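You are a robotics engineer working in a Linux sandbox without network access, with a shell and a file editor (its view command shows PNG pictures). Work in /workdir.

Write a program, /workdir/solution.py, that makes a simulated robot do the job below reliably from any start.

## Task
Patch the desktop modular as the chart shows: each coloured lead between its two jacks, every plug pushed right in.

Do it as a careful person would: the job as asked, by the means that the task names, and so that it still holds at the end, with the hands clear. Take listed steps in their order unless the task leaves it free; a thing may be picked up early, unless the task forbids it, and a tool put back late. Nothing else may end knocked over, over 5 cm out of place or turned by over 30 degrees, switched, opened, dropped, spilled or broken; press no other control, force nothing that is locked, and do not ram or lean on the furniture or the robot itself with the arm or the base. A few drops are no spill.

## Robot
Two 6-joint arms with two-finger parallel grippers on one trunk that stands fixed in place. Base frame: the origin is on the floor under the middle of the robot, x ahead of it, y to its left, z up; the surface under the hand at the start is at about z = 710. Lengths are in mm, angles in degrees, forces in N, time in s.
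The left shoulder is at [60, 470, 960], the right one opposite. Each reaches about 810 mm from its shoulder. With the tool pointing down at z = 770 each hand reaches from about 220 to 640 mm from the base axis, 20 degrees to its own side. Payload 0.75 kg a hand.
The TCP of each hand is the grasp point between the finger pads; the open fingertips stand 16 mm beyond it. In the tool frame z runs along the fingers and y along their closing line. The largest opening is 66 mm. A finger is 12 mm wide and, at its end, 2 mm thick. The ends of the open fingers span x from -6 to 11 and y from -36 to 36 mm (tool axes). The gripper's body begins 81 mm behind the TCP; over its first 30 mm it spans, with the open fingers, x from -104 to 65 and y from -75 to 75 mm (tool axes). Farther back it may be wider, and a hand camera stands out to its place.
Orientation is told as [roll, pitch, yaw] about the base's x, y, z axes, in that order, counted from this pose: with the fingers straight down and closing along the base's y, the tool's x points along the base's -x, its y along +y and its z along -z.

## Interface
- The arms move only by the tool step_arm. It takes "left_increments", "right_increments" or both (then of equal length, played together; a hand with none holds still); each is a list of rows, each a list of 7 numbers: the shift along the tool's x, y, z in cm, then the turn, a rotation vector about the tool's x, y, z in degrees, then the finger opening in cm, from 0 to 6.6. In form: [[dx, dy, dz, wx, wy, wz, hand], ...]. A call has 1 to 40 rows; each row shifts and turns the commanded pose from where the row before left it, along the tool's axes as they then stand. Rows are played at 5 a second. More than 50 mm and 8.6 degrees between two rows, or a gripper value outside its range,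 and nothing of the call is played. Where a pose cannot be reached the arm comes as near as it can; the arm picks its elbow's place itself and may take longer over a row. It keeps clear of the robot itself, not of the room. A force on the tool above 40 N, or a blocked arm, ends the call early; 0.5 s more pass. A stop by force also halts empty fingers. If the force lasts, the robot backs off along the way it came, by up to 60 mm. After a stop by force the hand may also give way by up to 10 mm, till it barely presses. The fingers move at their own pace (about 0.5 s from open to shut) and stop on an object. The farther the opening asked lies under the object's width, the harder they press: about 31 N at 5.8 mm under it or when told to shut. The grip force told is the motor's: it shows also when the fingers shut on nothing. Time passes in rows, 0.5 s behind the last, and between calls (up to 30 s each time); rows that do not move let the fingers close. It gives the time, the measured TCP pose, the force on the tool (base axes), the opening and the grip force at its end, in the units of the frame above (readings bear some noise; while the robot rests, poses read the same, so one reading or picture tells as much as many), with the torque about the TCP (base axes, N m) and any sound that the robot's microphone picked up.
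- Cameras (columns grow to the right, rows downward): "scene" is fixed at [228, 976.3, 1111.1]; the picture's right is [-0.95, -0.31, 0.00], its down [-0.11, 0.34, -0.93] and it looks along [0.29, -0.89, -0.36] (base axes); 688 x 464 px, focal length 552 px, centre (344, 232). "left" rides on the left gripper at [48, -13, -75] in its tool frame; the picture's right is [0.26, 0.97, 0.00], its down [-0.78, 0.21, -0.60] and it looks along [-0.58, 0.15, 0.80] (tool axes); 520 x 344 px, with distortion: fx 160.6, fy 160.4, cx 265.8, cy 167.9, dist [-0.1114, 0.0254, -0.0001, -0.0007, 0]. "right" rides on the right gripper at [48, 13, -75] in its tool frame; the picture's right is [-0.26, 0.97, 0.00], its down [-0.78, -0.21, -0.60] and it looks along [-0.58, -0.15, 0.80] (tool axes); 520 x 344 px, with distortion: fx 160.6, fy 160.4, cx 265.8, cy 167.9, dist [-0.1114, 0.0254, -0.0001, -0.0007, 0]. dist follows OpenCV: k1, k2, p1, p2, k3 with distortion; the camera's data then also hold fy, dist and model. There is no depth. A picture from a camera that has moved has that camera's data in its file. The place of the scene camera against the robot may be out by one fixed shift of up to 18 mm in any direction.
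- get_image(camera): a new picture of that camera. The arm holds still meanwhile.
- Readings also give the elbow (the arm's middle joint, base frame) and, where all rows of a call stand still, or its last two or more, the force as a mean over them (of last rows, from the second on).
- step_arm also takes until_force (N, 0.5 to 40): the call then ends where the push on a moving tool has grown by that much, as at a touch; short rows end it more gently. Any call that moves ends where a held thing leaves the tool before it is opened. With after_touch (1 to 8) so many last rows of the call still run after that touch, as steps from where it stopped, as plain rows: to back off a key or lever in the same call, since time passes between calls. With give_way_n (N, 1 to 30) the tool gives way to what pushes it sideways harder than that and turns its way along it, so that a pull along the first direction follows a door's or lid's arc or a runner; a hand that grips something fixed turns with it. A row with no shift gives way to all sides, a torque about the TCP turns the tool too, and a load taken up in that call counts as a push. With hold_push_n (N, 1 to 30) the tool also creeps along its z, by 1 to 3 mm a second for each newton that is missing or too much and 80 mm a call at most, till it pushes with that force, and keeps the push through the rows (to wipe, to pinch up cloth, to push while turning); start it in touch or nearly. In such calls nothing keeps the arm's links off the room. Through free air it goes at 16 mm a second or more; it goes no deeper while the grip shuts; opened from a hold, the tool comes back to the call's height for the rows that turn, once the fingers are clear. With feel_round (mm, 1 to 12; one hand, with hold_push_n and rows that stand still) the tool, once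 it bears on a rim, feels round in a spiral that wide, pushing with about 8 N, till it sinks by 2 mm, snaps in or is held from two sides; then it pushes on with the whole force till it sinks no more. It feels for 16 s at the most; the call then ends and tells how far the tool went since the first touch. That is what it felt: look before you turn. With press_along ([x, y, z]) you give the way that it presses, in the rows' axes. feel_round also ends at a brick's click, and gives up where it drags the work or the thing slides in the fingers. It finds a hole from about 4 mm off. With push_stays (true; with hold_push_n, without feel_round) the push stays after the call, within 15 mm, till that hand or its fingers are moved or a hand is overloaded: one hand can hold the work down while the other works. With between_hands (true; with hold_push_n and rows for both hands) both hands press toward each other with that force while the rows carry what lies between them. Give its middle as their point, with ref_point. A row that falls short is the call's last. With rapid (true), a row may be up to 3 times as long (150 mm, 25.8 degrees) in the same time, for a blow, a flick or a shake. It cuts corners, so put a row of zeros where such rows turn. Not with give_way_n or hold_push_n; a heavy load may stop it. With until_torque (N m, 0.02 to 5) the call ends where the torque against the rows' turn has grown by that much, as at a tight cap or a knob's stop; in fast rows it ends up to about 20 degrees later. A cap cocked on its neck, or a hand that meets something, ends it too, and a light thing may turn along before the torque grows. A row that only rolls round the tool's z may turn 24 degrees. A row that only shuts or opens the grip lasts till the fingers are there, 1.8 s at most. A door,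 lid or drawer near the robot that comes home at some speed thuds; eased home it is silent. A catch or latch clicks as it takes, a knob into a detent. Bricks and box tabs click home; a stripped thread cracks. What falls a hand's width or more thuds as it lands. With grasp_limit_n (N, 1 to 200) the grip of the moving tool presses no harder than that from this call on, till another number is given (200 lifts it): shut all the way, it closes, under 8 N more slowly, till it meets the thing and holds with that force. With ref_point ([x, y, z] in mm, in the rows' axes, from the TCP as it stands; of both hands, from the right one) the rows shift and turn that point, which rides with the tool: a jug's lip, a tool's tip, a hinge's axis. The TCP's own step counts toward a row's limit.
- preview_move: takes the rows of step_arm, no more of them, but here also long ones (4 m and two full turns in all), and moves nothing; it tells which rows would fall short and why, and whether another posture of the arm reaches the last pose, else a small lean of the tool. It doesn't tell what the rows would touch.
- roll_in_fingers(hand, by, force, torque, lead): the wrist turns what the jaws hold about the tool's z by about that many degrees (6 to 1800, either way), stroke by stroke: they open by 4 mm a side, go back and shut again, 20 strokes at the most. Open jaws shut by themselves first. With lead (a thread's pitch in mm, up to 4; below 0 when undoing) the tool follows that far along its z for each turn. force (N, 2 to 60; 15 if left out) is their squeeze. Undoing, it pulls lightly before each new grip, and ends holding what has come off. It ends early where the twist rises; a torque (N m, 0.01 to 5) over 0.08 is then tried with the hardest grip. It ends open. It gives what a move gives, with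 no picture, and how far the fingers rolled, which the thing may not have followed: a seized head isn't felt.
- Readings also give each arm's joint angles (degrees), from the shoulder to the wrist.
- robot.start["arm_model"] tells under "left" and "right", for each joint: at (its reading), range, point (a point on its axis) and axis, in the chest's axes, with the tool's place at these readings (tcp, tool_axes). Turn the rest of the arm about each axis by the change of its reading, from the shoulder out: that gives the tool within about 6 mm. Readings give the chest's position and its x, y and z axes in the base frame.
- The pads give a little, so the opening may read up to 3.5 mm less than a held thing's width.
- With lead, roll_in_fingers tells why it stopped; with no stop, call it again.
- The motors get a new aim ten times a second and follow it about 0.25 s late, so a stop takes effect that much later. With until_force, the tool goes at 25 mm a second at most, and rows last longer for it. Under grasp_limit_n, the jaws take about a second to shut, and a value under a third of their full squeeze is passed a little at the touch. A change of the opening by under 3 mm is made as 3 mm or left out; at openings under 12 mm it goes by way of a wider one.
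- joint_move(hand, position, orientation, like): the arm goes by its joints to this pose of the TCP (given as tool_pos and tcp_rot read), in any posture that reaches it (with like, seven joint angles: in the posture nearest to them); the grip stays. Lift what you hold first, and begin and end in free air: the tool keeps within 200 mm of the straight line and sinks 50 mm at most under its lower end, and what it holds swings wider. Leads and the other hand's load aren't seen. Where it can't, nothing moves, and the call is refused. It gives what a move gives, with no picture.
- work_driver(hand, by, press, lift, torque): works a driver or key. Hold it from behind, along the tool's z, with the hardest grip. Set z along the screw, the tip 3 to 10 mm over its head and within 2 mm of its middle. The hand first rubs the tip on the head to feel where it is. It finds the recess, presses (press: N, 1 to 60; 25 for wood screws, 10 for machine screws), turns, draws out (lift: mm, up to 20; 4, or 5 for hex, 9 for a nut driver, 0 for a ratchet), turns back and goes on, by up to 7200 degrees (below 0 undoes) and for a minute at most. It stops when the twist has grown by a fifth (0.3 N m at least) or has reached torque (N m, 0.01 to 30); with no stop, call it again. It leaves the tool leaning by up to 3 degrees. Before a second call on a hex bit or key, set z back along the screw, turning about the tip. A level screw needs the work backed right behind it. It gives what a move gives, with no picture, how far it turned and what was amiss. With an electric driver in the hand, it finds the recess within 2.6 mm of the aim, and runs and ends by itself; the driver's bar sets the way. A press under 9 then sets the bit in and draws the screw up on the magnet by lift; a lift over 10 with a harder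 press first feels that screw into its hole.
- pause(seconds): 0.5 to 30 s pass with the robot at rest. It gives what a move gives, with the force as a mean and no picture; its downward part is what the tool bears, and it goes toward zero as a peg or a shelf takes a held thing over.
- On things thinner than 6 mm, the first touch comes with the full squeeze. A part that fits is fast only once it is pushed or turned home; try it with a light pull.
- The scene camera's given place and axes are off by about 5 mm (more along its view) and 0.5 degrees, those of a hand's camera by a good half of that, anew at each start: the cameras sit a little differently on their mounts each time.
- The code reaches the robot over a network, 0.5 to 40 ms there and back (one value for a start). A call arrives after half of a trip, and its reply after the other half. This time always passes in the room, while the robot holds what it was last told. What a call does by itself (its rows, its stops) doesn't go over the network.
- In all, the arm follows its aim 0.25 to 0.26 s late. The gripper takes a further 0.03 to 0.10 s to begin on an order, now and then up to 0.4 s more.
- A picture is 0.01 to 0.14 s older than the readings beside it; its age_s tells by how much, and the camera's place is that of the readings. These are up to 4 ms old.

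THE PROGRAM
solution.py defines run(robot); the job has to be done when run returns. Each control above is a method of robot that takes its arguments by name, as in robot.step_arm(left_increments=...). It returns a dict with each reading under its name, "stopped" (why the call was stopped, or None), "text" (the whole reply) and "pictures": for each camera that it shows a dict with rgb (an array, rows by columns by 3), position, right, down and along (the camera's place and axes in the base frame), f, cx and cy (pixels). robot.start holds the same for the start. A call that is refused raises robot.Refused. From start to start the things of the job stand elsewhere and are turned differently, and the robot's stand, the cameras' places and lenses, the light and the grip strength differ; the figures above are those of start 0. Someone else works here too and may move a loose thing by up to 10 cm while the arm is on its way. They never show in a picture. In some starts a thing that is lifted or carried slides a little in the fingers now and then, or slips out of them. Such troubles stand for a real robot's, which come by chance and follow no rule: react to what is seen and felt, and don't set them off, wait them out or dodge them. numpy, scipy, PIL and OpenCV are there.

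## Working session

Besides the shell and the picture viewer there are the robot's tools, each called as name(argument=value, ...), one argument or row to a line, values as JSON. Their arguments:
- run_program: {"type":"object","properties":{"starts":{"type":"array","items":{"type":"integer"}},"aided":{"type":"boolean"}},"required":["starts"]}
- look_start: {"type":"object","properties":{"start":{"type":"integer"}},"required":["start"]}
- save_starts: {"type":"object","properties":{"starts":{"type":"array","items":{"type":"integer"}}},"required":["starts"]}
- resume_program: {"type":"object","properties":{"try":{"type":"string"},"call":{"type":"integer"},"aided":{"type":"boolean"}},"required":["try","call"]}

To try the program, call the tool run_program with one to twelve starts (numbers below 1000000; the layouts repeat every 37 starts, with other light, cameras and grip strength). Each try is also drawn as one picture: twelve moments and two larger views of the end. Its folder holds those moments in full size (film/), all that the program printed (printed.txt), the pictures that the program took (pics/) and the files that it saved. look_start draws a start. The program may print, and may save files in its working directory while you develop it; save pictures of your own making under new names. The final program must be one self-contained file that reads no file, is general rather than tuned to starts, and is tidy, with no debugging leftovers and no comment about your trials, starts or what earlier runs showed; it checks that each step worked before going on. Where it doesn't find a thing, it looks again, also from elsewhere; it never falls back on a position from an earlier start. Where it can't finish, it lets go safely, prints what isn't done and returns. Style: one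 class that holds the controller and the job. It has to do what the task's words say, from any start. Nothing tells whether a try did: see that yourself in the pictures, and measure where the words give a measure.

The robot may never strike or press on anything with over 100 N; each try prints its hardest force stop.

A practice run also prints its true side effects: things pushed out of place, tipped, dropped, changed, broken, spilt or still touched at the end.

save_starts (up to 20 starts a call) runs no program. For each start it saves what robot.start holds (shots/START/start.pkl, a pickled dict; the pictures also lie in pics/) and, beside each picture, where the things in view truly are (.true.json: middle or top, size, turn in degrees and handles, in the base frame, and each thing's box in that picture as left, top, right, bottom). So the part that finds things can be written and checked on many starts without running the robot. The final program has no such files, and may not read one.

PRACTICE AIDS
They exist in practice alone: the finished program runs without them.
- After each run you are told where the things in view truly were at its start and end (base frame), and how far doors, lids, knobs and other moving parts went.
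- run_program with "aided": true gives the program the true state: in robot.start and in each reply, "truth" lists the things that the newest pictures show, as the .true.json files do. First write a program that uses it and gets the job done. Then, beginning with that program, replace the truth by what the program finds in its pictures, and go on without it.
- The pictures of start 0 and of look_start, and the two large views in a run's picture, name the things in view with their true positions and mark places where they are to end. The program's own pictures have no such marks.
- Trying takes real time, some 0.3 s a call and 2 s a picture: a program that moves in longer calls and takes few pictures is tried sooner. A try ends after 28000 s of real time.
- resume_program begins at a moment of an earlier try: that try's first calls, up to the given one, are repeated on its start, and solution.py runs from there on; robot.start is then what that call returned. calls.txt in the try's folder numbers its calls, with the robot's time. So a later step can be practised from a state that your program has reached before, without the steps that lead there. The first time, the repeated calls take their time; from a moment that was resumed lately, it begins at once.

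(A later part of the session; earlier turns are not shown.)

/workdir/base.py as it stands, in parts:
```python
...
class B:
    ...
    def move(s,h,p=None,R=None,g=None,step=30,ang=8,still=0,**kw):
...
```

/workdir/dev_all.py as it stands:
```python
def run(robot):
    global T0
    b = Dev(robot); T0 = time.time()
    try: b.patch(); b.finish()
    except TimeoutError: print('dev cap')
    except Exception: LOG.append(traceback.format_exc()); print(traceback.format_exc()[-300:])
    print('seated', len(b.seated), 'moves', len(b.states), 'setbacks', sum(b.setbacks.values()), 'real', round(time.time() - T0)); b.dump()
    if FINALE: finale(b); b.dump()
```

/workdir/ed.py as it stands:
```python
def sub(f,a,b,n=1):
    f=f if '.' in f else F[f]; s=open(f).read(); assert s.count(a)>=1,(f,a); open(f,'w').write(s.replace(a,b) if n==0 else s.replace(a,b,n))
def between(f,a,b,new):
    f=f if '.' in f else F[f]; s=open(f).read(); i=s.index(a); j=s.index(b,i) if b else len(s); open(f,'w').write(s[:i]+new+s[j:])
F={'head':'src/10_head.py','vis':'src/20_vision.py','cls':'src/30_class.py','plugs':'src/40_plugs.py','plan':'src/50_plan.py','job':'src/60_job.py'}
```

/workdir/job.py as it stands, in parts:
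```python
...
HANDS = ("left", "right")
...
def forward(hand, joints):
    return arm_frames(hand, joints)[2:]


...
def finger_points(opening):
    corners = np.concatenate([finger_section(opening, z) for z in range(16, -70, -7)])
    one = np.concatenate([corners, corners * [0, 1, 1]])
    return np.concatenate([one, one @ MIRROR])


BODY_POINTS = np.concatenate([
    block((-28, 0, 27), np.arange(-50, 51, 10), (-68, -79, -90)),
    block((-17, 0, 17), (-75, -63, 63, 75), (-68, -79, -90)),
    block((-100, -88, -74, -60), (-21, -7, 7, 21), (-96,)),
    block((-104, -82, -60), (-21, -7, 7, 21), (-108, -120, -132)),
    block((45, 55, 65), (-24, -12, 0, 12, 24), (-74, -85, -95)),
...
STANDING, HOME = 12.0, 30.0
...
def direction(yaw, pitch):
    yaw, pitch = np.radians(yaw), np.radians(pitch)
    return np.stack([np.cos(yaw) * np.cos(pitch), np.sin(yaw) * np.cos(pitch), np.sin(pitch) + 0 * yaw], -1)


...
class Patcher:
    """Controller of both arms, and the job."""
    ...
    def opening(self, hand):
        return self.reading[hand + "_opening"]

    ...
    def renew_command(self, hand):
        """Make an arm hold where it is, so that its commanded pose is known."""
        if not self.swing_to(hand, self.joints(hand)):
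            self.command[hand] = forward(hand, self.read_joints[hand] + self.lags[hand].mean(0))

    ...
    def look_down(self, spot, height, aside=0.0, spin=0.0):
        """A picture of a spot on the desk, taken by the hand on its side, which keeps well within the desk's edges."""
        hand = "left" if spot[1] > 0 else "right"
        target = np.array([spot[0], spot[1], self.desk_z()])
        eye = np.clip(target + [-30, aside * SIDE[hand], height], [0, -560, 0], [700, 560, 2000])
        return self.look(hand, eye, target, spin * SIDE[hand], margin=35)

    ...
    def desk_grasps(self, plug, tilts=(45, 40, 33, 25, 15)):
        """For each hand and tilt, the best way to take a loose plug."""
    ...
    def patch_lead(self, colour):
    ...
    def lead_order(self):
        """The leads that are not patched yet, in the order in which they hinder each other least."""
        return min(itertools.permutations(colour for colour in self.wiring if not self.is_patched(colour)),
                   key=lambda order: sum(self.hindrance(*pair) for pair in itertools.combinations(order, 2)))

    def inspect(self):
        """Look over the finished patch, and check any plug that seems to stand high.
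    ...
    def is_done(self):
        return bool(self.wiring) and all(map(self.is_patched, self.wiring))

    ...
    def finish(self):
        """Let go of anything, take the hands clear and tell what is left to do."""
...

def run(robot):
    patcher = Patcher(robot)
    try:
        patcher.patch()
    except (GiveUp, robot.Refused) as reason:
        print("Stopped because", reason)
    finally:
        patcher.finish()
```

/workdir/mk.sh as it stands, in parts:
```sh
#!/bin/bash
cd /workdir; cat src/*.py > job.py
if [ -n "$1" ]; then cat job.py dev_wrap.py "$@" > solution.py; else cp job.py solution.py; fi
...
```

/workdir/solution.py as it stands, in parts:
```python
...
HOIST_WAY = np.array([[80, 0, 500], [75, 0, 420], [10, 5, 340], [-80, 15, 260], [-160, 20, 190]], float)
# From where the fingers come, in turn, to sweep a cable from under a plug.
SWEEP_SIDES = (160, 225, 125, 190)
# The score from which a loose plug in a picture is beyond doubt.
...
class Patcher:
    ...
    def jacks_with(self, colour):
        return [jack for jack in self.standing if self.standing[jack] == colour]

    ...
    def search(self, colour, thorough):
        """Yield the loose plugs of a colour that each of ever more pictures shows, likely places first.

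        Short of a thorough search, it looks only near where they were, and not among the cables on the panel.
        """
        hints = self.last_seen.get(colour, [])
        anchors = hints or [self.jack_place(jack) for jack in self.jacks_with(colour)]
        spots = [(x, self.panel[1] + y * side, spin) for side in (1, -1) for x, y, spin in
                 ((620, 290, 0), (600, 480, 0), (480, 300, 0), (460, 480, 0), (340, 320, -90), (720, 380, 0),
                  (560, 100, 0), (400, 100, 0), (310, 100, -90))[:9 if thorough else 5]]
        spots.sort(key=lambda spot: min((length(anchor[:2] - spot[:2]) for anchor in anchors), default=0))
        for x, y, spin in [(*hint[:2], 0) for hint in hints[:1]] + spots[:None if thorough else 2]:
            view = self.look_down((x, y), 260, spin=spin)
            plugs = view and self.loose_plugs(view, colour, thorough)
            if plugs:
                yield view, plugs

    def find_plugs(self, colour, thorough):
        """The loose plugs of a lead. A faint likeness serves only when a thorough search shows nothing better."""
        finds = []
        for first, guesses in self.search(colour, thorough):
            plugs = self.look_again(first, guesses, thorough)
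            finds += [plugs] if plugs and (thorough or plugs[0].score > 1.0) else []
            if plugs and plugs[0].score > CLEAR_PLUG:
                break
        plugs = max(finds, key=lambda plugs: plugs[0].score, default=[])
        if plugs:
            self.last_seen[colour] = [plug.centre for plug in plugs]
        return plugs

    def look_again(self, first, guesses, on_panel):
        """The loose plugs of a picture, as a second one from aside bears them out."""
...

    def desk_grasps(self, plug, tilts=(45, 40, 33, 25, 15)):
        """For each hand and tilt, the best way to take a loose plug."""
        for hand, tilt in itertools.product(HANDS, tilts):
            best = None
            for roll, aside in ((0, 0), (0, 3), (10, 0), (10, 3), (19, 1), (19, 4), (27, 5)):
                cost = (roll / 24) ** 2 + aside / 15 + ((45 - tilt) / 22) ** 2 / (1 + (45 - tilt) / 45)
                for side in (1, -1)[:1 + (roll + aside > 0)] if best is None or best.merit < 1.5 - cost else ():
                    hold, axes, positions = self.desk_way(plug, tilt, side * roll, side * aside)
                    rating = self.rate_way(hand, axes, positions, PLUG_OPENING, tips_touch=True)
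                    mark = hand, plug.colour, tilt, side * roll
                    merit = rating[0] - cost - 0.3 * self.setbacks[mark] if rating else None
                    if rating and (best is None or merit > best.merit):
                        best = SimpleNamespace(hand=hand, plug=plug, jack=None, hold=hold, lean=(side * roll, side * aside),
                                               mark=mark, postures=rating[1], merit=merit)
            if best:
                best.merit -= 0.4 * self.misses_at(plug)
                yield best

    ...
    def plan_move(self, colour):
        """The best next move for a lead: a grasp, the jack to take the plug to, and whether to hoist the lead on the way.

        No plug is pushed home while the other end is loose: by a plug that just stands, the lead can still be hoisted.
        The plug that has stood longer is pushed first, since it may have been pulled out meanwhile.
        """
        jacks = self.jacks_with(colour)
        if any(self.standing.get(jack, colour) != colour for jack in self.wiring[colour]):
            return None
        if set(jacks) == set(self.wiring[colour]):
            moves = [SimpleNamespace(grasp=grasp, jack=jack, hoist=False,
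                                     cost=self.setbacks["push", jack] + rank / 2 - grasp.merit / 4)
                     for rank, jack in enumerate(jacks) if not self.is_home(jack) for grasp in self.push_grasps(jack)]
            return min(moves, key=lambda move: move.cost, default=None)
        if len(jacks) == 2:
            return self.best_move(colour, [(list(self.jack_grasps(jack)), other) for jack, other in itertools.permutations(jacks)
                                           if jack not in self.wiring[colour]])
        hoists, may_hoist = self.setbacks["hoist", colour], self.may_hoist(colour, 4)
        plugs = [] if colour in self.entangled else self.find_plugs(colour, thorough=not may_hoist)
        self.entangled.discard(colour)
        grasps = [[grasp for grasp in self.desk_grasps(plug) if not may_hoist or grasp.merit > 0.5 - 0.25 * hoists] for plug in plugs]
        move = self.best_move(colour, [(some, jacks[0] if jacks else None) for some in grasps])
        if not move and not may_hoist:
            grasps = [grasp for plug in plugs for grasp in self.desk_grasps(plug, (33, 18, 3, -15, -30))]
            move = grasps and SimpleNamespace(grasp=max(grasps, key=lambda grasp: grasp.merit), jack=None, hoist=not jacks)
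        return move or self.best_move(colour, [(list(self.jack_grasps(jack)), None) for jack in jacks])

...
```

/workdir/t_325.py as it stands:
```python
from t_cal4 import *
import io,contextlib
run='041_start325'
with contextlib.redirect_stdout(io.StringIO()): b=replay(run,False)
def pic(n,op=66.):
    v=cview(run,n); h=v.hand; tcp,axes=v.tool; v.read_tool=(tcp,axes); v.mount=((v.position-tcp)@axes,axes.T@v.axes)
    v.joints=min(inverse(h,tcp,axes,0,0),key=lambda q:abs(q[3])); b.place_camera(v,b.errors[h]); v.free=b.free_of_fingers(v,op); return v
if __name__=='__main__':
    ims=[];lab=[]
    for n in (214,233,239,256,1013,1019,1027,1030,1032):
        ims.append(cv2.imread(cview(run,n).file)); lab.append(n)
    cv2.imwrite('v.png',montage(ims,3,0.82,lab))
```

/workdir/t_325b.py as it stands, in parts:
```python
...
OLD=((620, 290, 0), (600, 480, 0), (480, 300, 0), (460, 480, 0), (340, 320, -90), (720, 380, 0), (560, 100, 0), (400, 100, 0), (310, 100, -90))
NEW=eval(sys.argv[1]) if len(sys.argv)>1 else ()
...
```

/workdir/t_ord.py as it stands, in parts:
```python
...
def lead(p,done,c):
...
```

View /workdir/v.png

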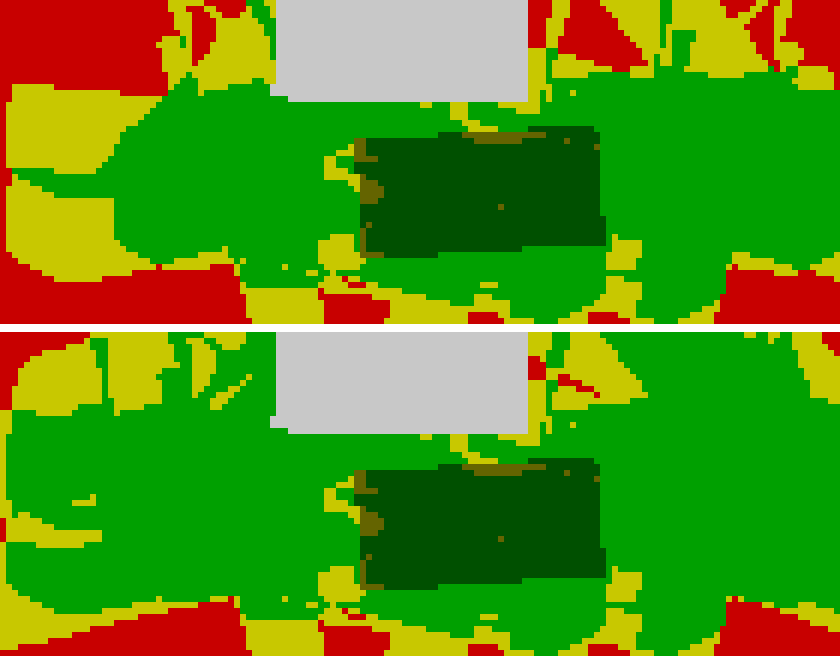

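```bash
cd /workdir && cat >> t_325b.py <<'E'
for x,y,spin in OLD[:1]+OLD[5:6]+NEW:
    for side in (1,-1):
        v=b.look_down((x,b.panel[1]+y*side),260,spin=spin)
        if v:
            tcp,axes=v.tool; P=np.concatenate([finger_points(26.),BODY_POINTS])@axes.T+tcp
            print((x,y*side,spin),v.position.round(),'hand x',P[:,0].min().round(),P[:,0].max().round(),'|y|',np.abs(P[:,1]).max().round(),'z',P[:,2].min().round())
plug=SimpleNamespace(centre=np.array([744,313,717.]),axis=direction(31.,0.),colour='green')
for g in b.desk_grasps(plug):
    tcp,axes=forward(g.hand,g.postures[0]); P=np.concatenate([finger_points(26.),BODY_POINTS])@axes.T+tcp; print('grasp',P[:,0].max().round())
E
python3 t_325b.py "((780,250,0),(740,540,0),(380,540,-90))" | tail -16
```

```text
1017 []
1019 []
1027 []
1030 [(array([520., -59., 749.]), 1.25)]
1032 [(array([520., -60., 749.]), 1.39)]
(620, 290, 0) [567. 199. 975.] hand x 534.0 706.0 |y| 303.0 z 885.0
(620, -290, 0) [ 589. -397.  968.] hand x 573.0 743.0 |y| 485.0 z 875.0
(720, 380, 0) [635. 294. 984.] hand x 571.0 740.0 |y| 431.0 z 894.0
(720, -380, 0) [ 629. -484.  986.] hand x 566.0 736.0 |y| 621.0 z 896.0
(780, 250, 0) [614. 191. 997.] hand x 525.0 711.0 |y| 331.0 z 915.0
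(780, -250, 0) [ 640. -367.  986.] hand x 586.0 768.0 |y| 472.0 z 908.0
(740, 540, 0) [642. 439. 984.] hand x 572.0 745.0 |y| 574.0 z 897.0
(740, -540, 0) [ 640. -551.  986.] hand x 572.0 741.0 |y| 670.0 z 912.0
(380, 540, -90) [351. 430. 966.] hand x 288.0 439.0 |y| 451.0 z 872.0
(380, -540, -90) [ 350. -561.  968.] hand x 289.0 441.0 |y| 577.0 z 863.0
grasp 718.0
```

View /workdir/v.png

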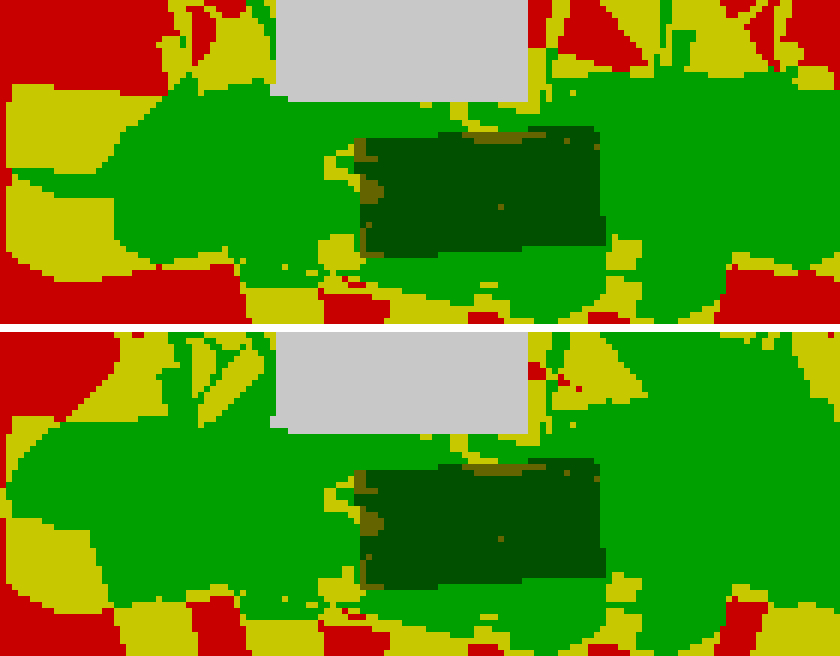

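```bash
cd /workdir && cat > e16b.py <<'E'
from ed import *
sub('plugs', '''                 ((620, 290, 0), (600, 480, 0), (480, 300, 0), (460, 480, 0), (340, 320, -90), (720, 380, 0),
                  (560, 100, 0), (400, 100, 0), (310, 100, -90))[:9 if thorough else 5]]''',
'''                 ((620, 290, 0), (600, 480, 0), (480, 300, 0), (460, 480, 0), (340, 320, -90), (720, 380, 0),
                  (780, 250, 0), (740, 540, 0), (380, 540, -90), (560, 100, 0), (400, 100, 0), (310, 100, -90))
                 [:None if thorough else 5]]''')
sub('plugs', '''        """The loose plugs of a lead. A faint likeness serves only when a thorough search shows nothing better."""
        finds = []
        for first, guesses in self.search(colour, thorough):
            plugs = self.look_again(first, guesses, thorough)
''', '''        """The loose plugs of a lead. A faint likeness serves only when a thorough search shows nothing better.

        While both plugs are loose, one that no hand can grip doesn't end the search for the other.
        """
        finds = []
        for first, guesses in self.search(colour, thorough):
            plugs = [plug for plug in self.look_again(first, guesses, thorough)
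                     if self.jacks_with(colour) or any(self.desk_grasps(plug, HANDY_TILTS + AWKWARD_TILTS))]
''')
sub('plan', 'def desk_grasps(self, plug, tilts=(45, 40, 33, 25, 15)):', 'def desk_grasps(self, plug, tilts=HANDY_TILTS):')
sub('plan', 'self.desk_grasps(plug, (33, 18, 3, -15, -30))', 'self.desk_grasps(plug, AWKWARD_TILTS)')
import re,glob
f=[f for f in glob.glob('src/*.py') if 'SWEEP_SIDES = ' in open(f).read()][0]
sub(f, '# From where the fingers come, in turn, to sweep', '''# How a loose plug may lie in the fingers: so that it can go into a jack, or just to be laid down elsewhere.
HANDY_TILTS, AWKWARD_TILTS = (45, 40, 33, 25, 15), (33, 18, 3, -15, -30)
# From where the fingers come, in turn, to sweep''')
E
python3 e16b.py && ./mk.sh && diff solution.py src_run041/solution_clean.txt; cat mk.sh; cat dev_cfg.py; wc dev_all.py dev_wrap.py dev_state.py; cat dev_state.py | head -40; sed -n 484,510p solution.py
```

```text
341,342d340
< # How a loose plug may lie in the fingers: so that it can go into a jack, or just to be laid down elsewhere.
< HANDY_TILTS, AWKWARD_TILTS = (45, 40, 33, 25, 15), (33, 18, 3, -15, -30)
1249,1250c1247
<                   (780, 250, 0), (740, 540, 0), (380, 540, -90), (560, 100, 0), (400, 100, 0), (310, 100, -90))
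<                  [:None if thorough else 5]]
---
>                   (560, 100, 0), (400, 100, 0), (310, 100, -90))[:9 if thorough else 5]]
1259,1262c1256
<         """The loose plugs of a lead. A faint likeness serves only when a thorough search shows nothing better.
< 
<         While both plugs are loose, one that no hand can grip doesn't end the search for the other.
<         """
---
>         """The loose plugs of a lead. A faint likeness serves only when a thorough search shows nothing better."""
1265,1266c1259
<             plugs = [plug for plug in self.look_again(first, guesses, thorough)
<                      if self.jacks_with(colour) or any(self.desk_grasps(plug, HANDY_TILTS + AWKWARD_TILTS))]
---
>             plugs = self.look_again(first, guesses, thorough)
1400c1393
<     def desk_grasps(self, plug, tilts=HANDY_TILTS):
---
>     def desk_grasps(self, plug, tilts=(45, 40, 33, 25, 15)):
1606c1599
<             grasps = [grasp for plug in plugs for grasp in self.desk_grasps(plug, AWKWARD_TILTS)]
---
>             grasps = [grasp for plug in plugs for grasp in self.desk_grasps(plug, (33, 18, 3, -15, -30))]
#!/bin/bash
cd /workdir; cat src/*.py > job.py
if [ -n "$1" ]; then cat job.py dev_wrap.py "$@" > solution.py; else cp job.py solution.py; fi
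python3 -c "import solution"
LIMIT = 7200; FINALE = True; MOVES = 60
    8    36   410 dev_all.py
  135  1086  9504 dev_wrap.py
    4    13  1978 dev_state.py
  147  1135 11892 total
import base64
def resumed(robot):
    b = Dev(robot); vars(b).update(pickle.loads(base64.b64decode(b'gASVWQUAAAAAAAB9lCiMA3RhZ5SMCXBsYW5fbW92ZZSMB2NvbW1hbmSUfZQojARsZWZ0lIwWbnVtcHkuX2NvcmUubXVsdGlhcnJheZSMDF9yZWNvbnN0cnVjdJSTlIwFbnVtcHmUjAduZGFycmF5lJOUSwCFlEMBYpSHlFKUKEsBSwOFlGgJjAVkdHlwZZSTlIwCZjiUiYiHlFKUKEsDjAE8lE5OTkr/////Sv////9LAHSUYolDGHJgo3nCsoBA5hTe1rhcX0Ax7hnw8XGPQJR0lGJoCGgLSwCFlGgNh5RSlChLAUsDSwOGlGgViUNIH201PU/44b+w0vcH8DDDP1ktJX4kCuo/9+OAmTpvnD910vUa1I/vPz8ogqflzsS/E1r38od26r+hdrZD6ZWxv0+3bo9s2+G/lHSUYoaUjAVyaWdodJRoCGgLSwCFlGgNh5RSlChLAUsDhZRoFYlDGJxokYcGq3RAvU/0pL6EesCM5CsEQfmOQJR0lGJoCGgLSwCFlGgNh5RSlChLAUsDSwOGlGgViUNIsWhDUfv+77+9M6KgF02NP1GHXHMnI3s/OSlUmPEFjj9JkYeU9/HvP2XBQnL+/6w/JVuAboXFd79/oKIzzQutP42pkjOr8u+/lHSUYoaUdYwEZ3JpcJR9lChoBUdAUIAAAAAAAGghR0BQgAAAAAAAdYwGZXJyb3JzlH2UKGgFaAhoC0sAhZRoDYeUUpQoSwFLDIWUaBWJQ2AXUVVa2HrxP9mQ4Uc5PbQ/oCPcb+z9fL+xjqNzEl78v5kmhYfovOK/tq1BnlTB/z9kbzJPLT7qv1jt7EEpB7Q/0uLD55cS+T+a2FcrnArKv1GF2+oUDbS/31XVRg/Nsb+UdJRiaCFoCGgLSwCFlGgNh5RSlChLAUsMhZRoFYlDYGs2R8gAavI/vKsAWi2i0z9LSaX9n5y/v9hhBmscTQrA594tz6uc4j/Q/YZLhJLyP5cA5WCYUxFAv3ZIX/At/D/4CZor9t4RwOy6rtT8uNS/u8di6BMMsD8Jfj9GhDSsP5R0lGJ1jAVwYW5lbJRoCGgLSwCFlGgNh5RSlChLAUsEhZRoFYlDIMM1JfLPhXhAmCoMAuKdTEAy0EMkNkSHQHP5ykBY2AbAlHSUYowFY2hhcnSUaAaMBnNjYWxhcpSTlGgSjAJmOJSJiIeUUpQoSwNoFk5OTkr/////Sv////9LAHSUYkMIzvW7TyRDhECUhpRSlGhIaEtDCA81FvZiaUtAlIaUUpRoSGhLQwjENH4bT7nrv5SGlFKUh5SMBXdoaXRllH2UKGgFaAhoC0sAhZRoDYeUUpQoSwFLAoWUaBKMAmY0lImIh5RSlChLA2gWTk5OSv////9K/////0sAdJRiiUMIgJm9PCD6172UdJRiaCFoCGgLSwCFlGgNh5RSlChLAUsChZRoX4lDCACQlDzgy5W9lHSUYnWMBGhlbGSUfZQoaAVOaCFOdYwGcGFya2VklI+UKGghkIwGd2lyaW5nlH2UKIwGeWVsbG93lF2UKEsASwGGlEsBSwCGlGWMBWdyZWVulF2UKEsASwKGlEsESwCGlGWMA3JlZJRdlChLAUsChpRLA0sAhpRljARibHVllF2UKEsCSwKGlEsDSwGGlGWMBm9yYW5nZZRdlChLA0sChpRLBUsAhpRljAZwdXJwbGWUXZQoSwRLAoaUSwVLAYaUZXWMCHN0YW5kaW5nlH2UjAZzZWF0ZWSUj5SMCWxhc3Rfc2VlbpR9lIwIc2V0YmFja3OUjAtjb2xsZWN0aW9uc5SMB0NvdW50ZXKUk5R9lIWUUpSMBnNvdW5kc5RdlHUu')));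 b.ring_views = []
    return b
# Sideways forces, in a narrowing spiral, that free a plug which sticks in its jack.
ROCKING = np.linspace(5, 0.5, 14)[:, None] * direction(50.0 * np.arange(14), 0.0)


def hold_axes(axis, outward, tilt):
    """Tool axes for holding a plug from the outward side, with the hand leaning toward its cable by a tilt."""
    sin, cos = np.sin(np.radians(tilt)), np.cos(np.radians(tilt))
    x, z = cos * axis + sin * outward, sin * axis - cos * outward
    return np.column_stack([x, np.cross(z, x), z])


def hold_at(centre, axis):
    """How a plug with about this centre and axis in the tool's frame lies between the fingers."""
    tilt = np.degrees(np.arctan2(axis[2], axis[0]))
    centre, axis = centre * [1, 0, 1], direction(0.0, tilt)
    return SimpleNamespace(pad=centre + GRIP_AT * axis, axis=axis, centre=centre, values=np.array([tilt, 0.0, 0, 0, 0]),
                           paint=1.0, edges=1.0)


def make_hold(tilt, standing):
    """How a plug is to lie in the tool's frame when it is taken off the desk, or out of a jack."""
    reach = 8.0 if standing else 16 - (6.5 - 6 * np.sin(np.radians(abs(tilt)))) / np.cos(np.radians(tilt))
    axis = direction(0.0, tilt)
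    return hold_at(reach * UP - GRIP_AT * axis, axis)


def is_firm(hold):
```

```bash
cd /workdir && python3 - <<'E'
from t_325 import *
L=lambda a:repr(np.round(a,4).tolist())
open('dev_r325.py','w').write(f'''
def run(robot):
    b = Patcher(robot)
    b.panel = np.array({L(b.panel)}); b.errors = dict(left=np.array({L(b.errors['left'])}), right=np.array({L(b.errors['right'])}))
    b.white = dict(left=np.array({L(b.white['left'])}), right=np.array({L(b.white['right'])}))
    b.chart = (627.5, 29.7, -1.3)
    b.wiring = {{'yellow':[(0,1),(1,0)],'green':[(0,2),(4,0)],'red':[(1,2),(3,0)],'blue':[(2,2),(3,1)],'orange':[(3,2),(5,0)],'purple':[(4,2),(5,1)]}}
    b.standing = {{j: c for c, js in b.wiring.items() for j in js if c != 'green'}}; b.snapped = set(b.standing); b.depths = {{j: HOME for j in b.standing}}
    b.last_seen = {{c: [] for c in b.wiring}}; b.last_seen['green'] = [np.array([520., -60, 749])]
    b.grip = {{h: min(b.opening(h), 66.) for h in HANDS}}
    for h in HANDS: b.renew_command(h)
    move_plug = b.move_plug
    def logged(move, colour):
        g = move.grasp; t = b.reading['time_s']; r = move_plug(move, colour)
        print(round(t), colour, g.hand, g.jack or g.plug.centre.round(), '->', move.jack, 'hoist' * move.hoist, r, b.jacks_with(colour), flush=True)
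        return r
    b.move_plug = logged
    try:
        for _ in range(2):
            for colour in b.lead_order(): b.patch_lead(colour)
            if b.is_done(): b.inspect()
            if b.is_done(): break
    finally:
        b.finish()
''')
E
cat job.py dev_r325.py > solution.py && python3 -c "import solution"
```

```text
(no output)
```

resume_program(
  try="041_start325",
  call=1110,
)

```text
start 325: the program ran to its end; ended at 1891 s after 271 calls; force stops 0; side effects: none; picture: runs/042_start325/film.png
truly, at the start (base frame, mm): blue patch lead middle [420.0, 277.0, 716.0]; blue patch plug middle [536.0, 368.0, 717.0], turned -60.0 degrees; blue patch plug middle [558.0, 334.0, 717.0], turned -58.0 degrees; orange patch lead middle [403.0, 265.0, 714.0]; orange patch plug middle [550.0, 279.0, 717.0], turned -97.0 degrees; orange patch plug middle [548.0, 234.0, 717.0], turned -88.0 degrees; yellow patch lead middle [399.0, 173.0, 713.0]; yellow patch plug middle [547.0, 173.0, 717.0], turned -98.0 degrees; yellow patch plug middle [542.0, 133.0, 717.0], turned -98.0 degrees; purple patch lead middle [463.0, -342.0, 713.0]; purple patch plug middle [612.0, -334.0, 717.0], turned -95.0 degrees; purple patch plug middle [608.0, -374.0, 717.0], turned -95.0 degrees; green patch lead middle [373.0, -447.0, 715.0]; green patch plug middle [525.0, -418.0, 717.0], turned -85.0 degrees; green patch plug middle [511.0, -456.0, 717.0], turned -77.0 degrees; red patch lead middle [450.0, -518.0, 714.0]
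truly, at the end (base frame, mm): blue patch lead middle [401.0, -167.0, 769.0]; blue patch plug middle [417.0, -75.0, 754.0], turned -1.0 degrees; blue patch plug middle [463.0, -134.0, 754.0], turned 13.0 degrees; orange patch lead middle [507.0, -243.0, 782.0]; orange patch plug middle [422.0, -137.0, 754.0], turned 113.0 degrees; orange patch plug middle [514.0, -255.0, 754.0], turned 121.0 degrees; yellow patch lead middle [537.0, 33.0, 785.0]; yellow patch plug middle [450.0, 51.0, 754.0], turned 112.0 degrees; yellow patch plug middle [496.0, -7.0, 754.0], turned -12.0 degrees; purple patch lead middle [446.0, -234.0, 778.0]; purple patch plug middle [426.0, -199.0, 754.0], turned -123.0 degrees; purple patch plug middle [473.0, -258.0, 754.0], turned 27.0 degrees; green patch lead middle [456.0, -82.0, 802.0]; green patch plug middle [408.0, 48.0, 754.0], turned 34.0 degrees; green patch plug middle [510.0, -193.0, 754.0], turned 95.0 degrees; red patch lead middle [507.0, -48.0, 799.0]
truly, parts that move: sequencer tempo knob turns from 0 (shut) to 270 (open) degrees: 135 at the start, 135 to 135 on the way, 135 at the end; amplifier gain knob turns from 0 (shut) to 270 (open) degrees: 135 at the start, 135 to 135 on the way, 135 at the end; envelope decay knob turns from 0 (shut) to 270 (open) degrees: 135 at the start, 135 to 135 on the way, 135 at the end; filter colour knob turns from 0 (shut) to 270 (open) degrees: 135 at the start, 135 to 135 on the way, 135 at the end; wobbler rate knob turns from 0 (shut) to 270 (open) degrees: 135.5 at the start, 135.5 to 135.5 on the way, 135.5 at the end; oscillator tune knob turns from 0 (shut) to 270 (open) degrees: 134.9 at the start, 134.9 to 134.9 on the way, 134.9 at the end
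1605 green right [ 725. -310.  715.] -> (5, 2) hoist True [(5, 2)]
1672 green right (5, 2) -> (4, 0) hoist True [(4, 0)]
1746 green right [ 515. -478.  715.] -> (0, 2)  True [(4, 0), (0, 2)]
1795 green right (4, 0) -> (4, 0)  True [(4, 0), (0, 2)]
1826 green left (0, 2) -> (0, 2)  True [(4, 0), (0, 2)]
All leads are patched.
```

```bash
cd /workdir && ./mk.sh && python3 -m py_compile solution.py && tail -12 solution.py && diff solution.py src_run041/solution_clean.txt | wc -l && grep -c "truth\|logged" solution.py; mkdir -p src_run043 && cp src/*.py src_run043/ && cp solution.py src_run043/solution_clean.txt; ls runs | tail -3
```

```text
        else:
            print("Not patched:", ", ".join(self.lead_order()) or "all leads")


def run(robot):
    patcher = Patcher(robot)
    try:
        patcher.patch()
    except (GiveUp, robot.Refused) as reason:
        print("Stopped because", reason)
    finally:
        patcher.finish()
28
0
041_start334
041_start335
042_start325
```

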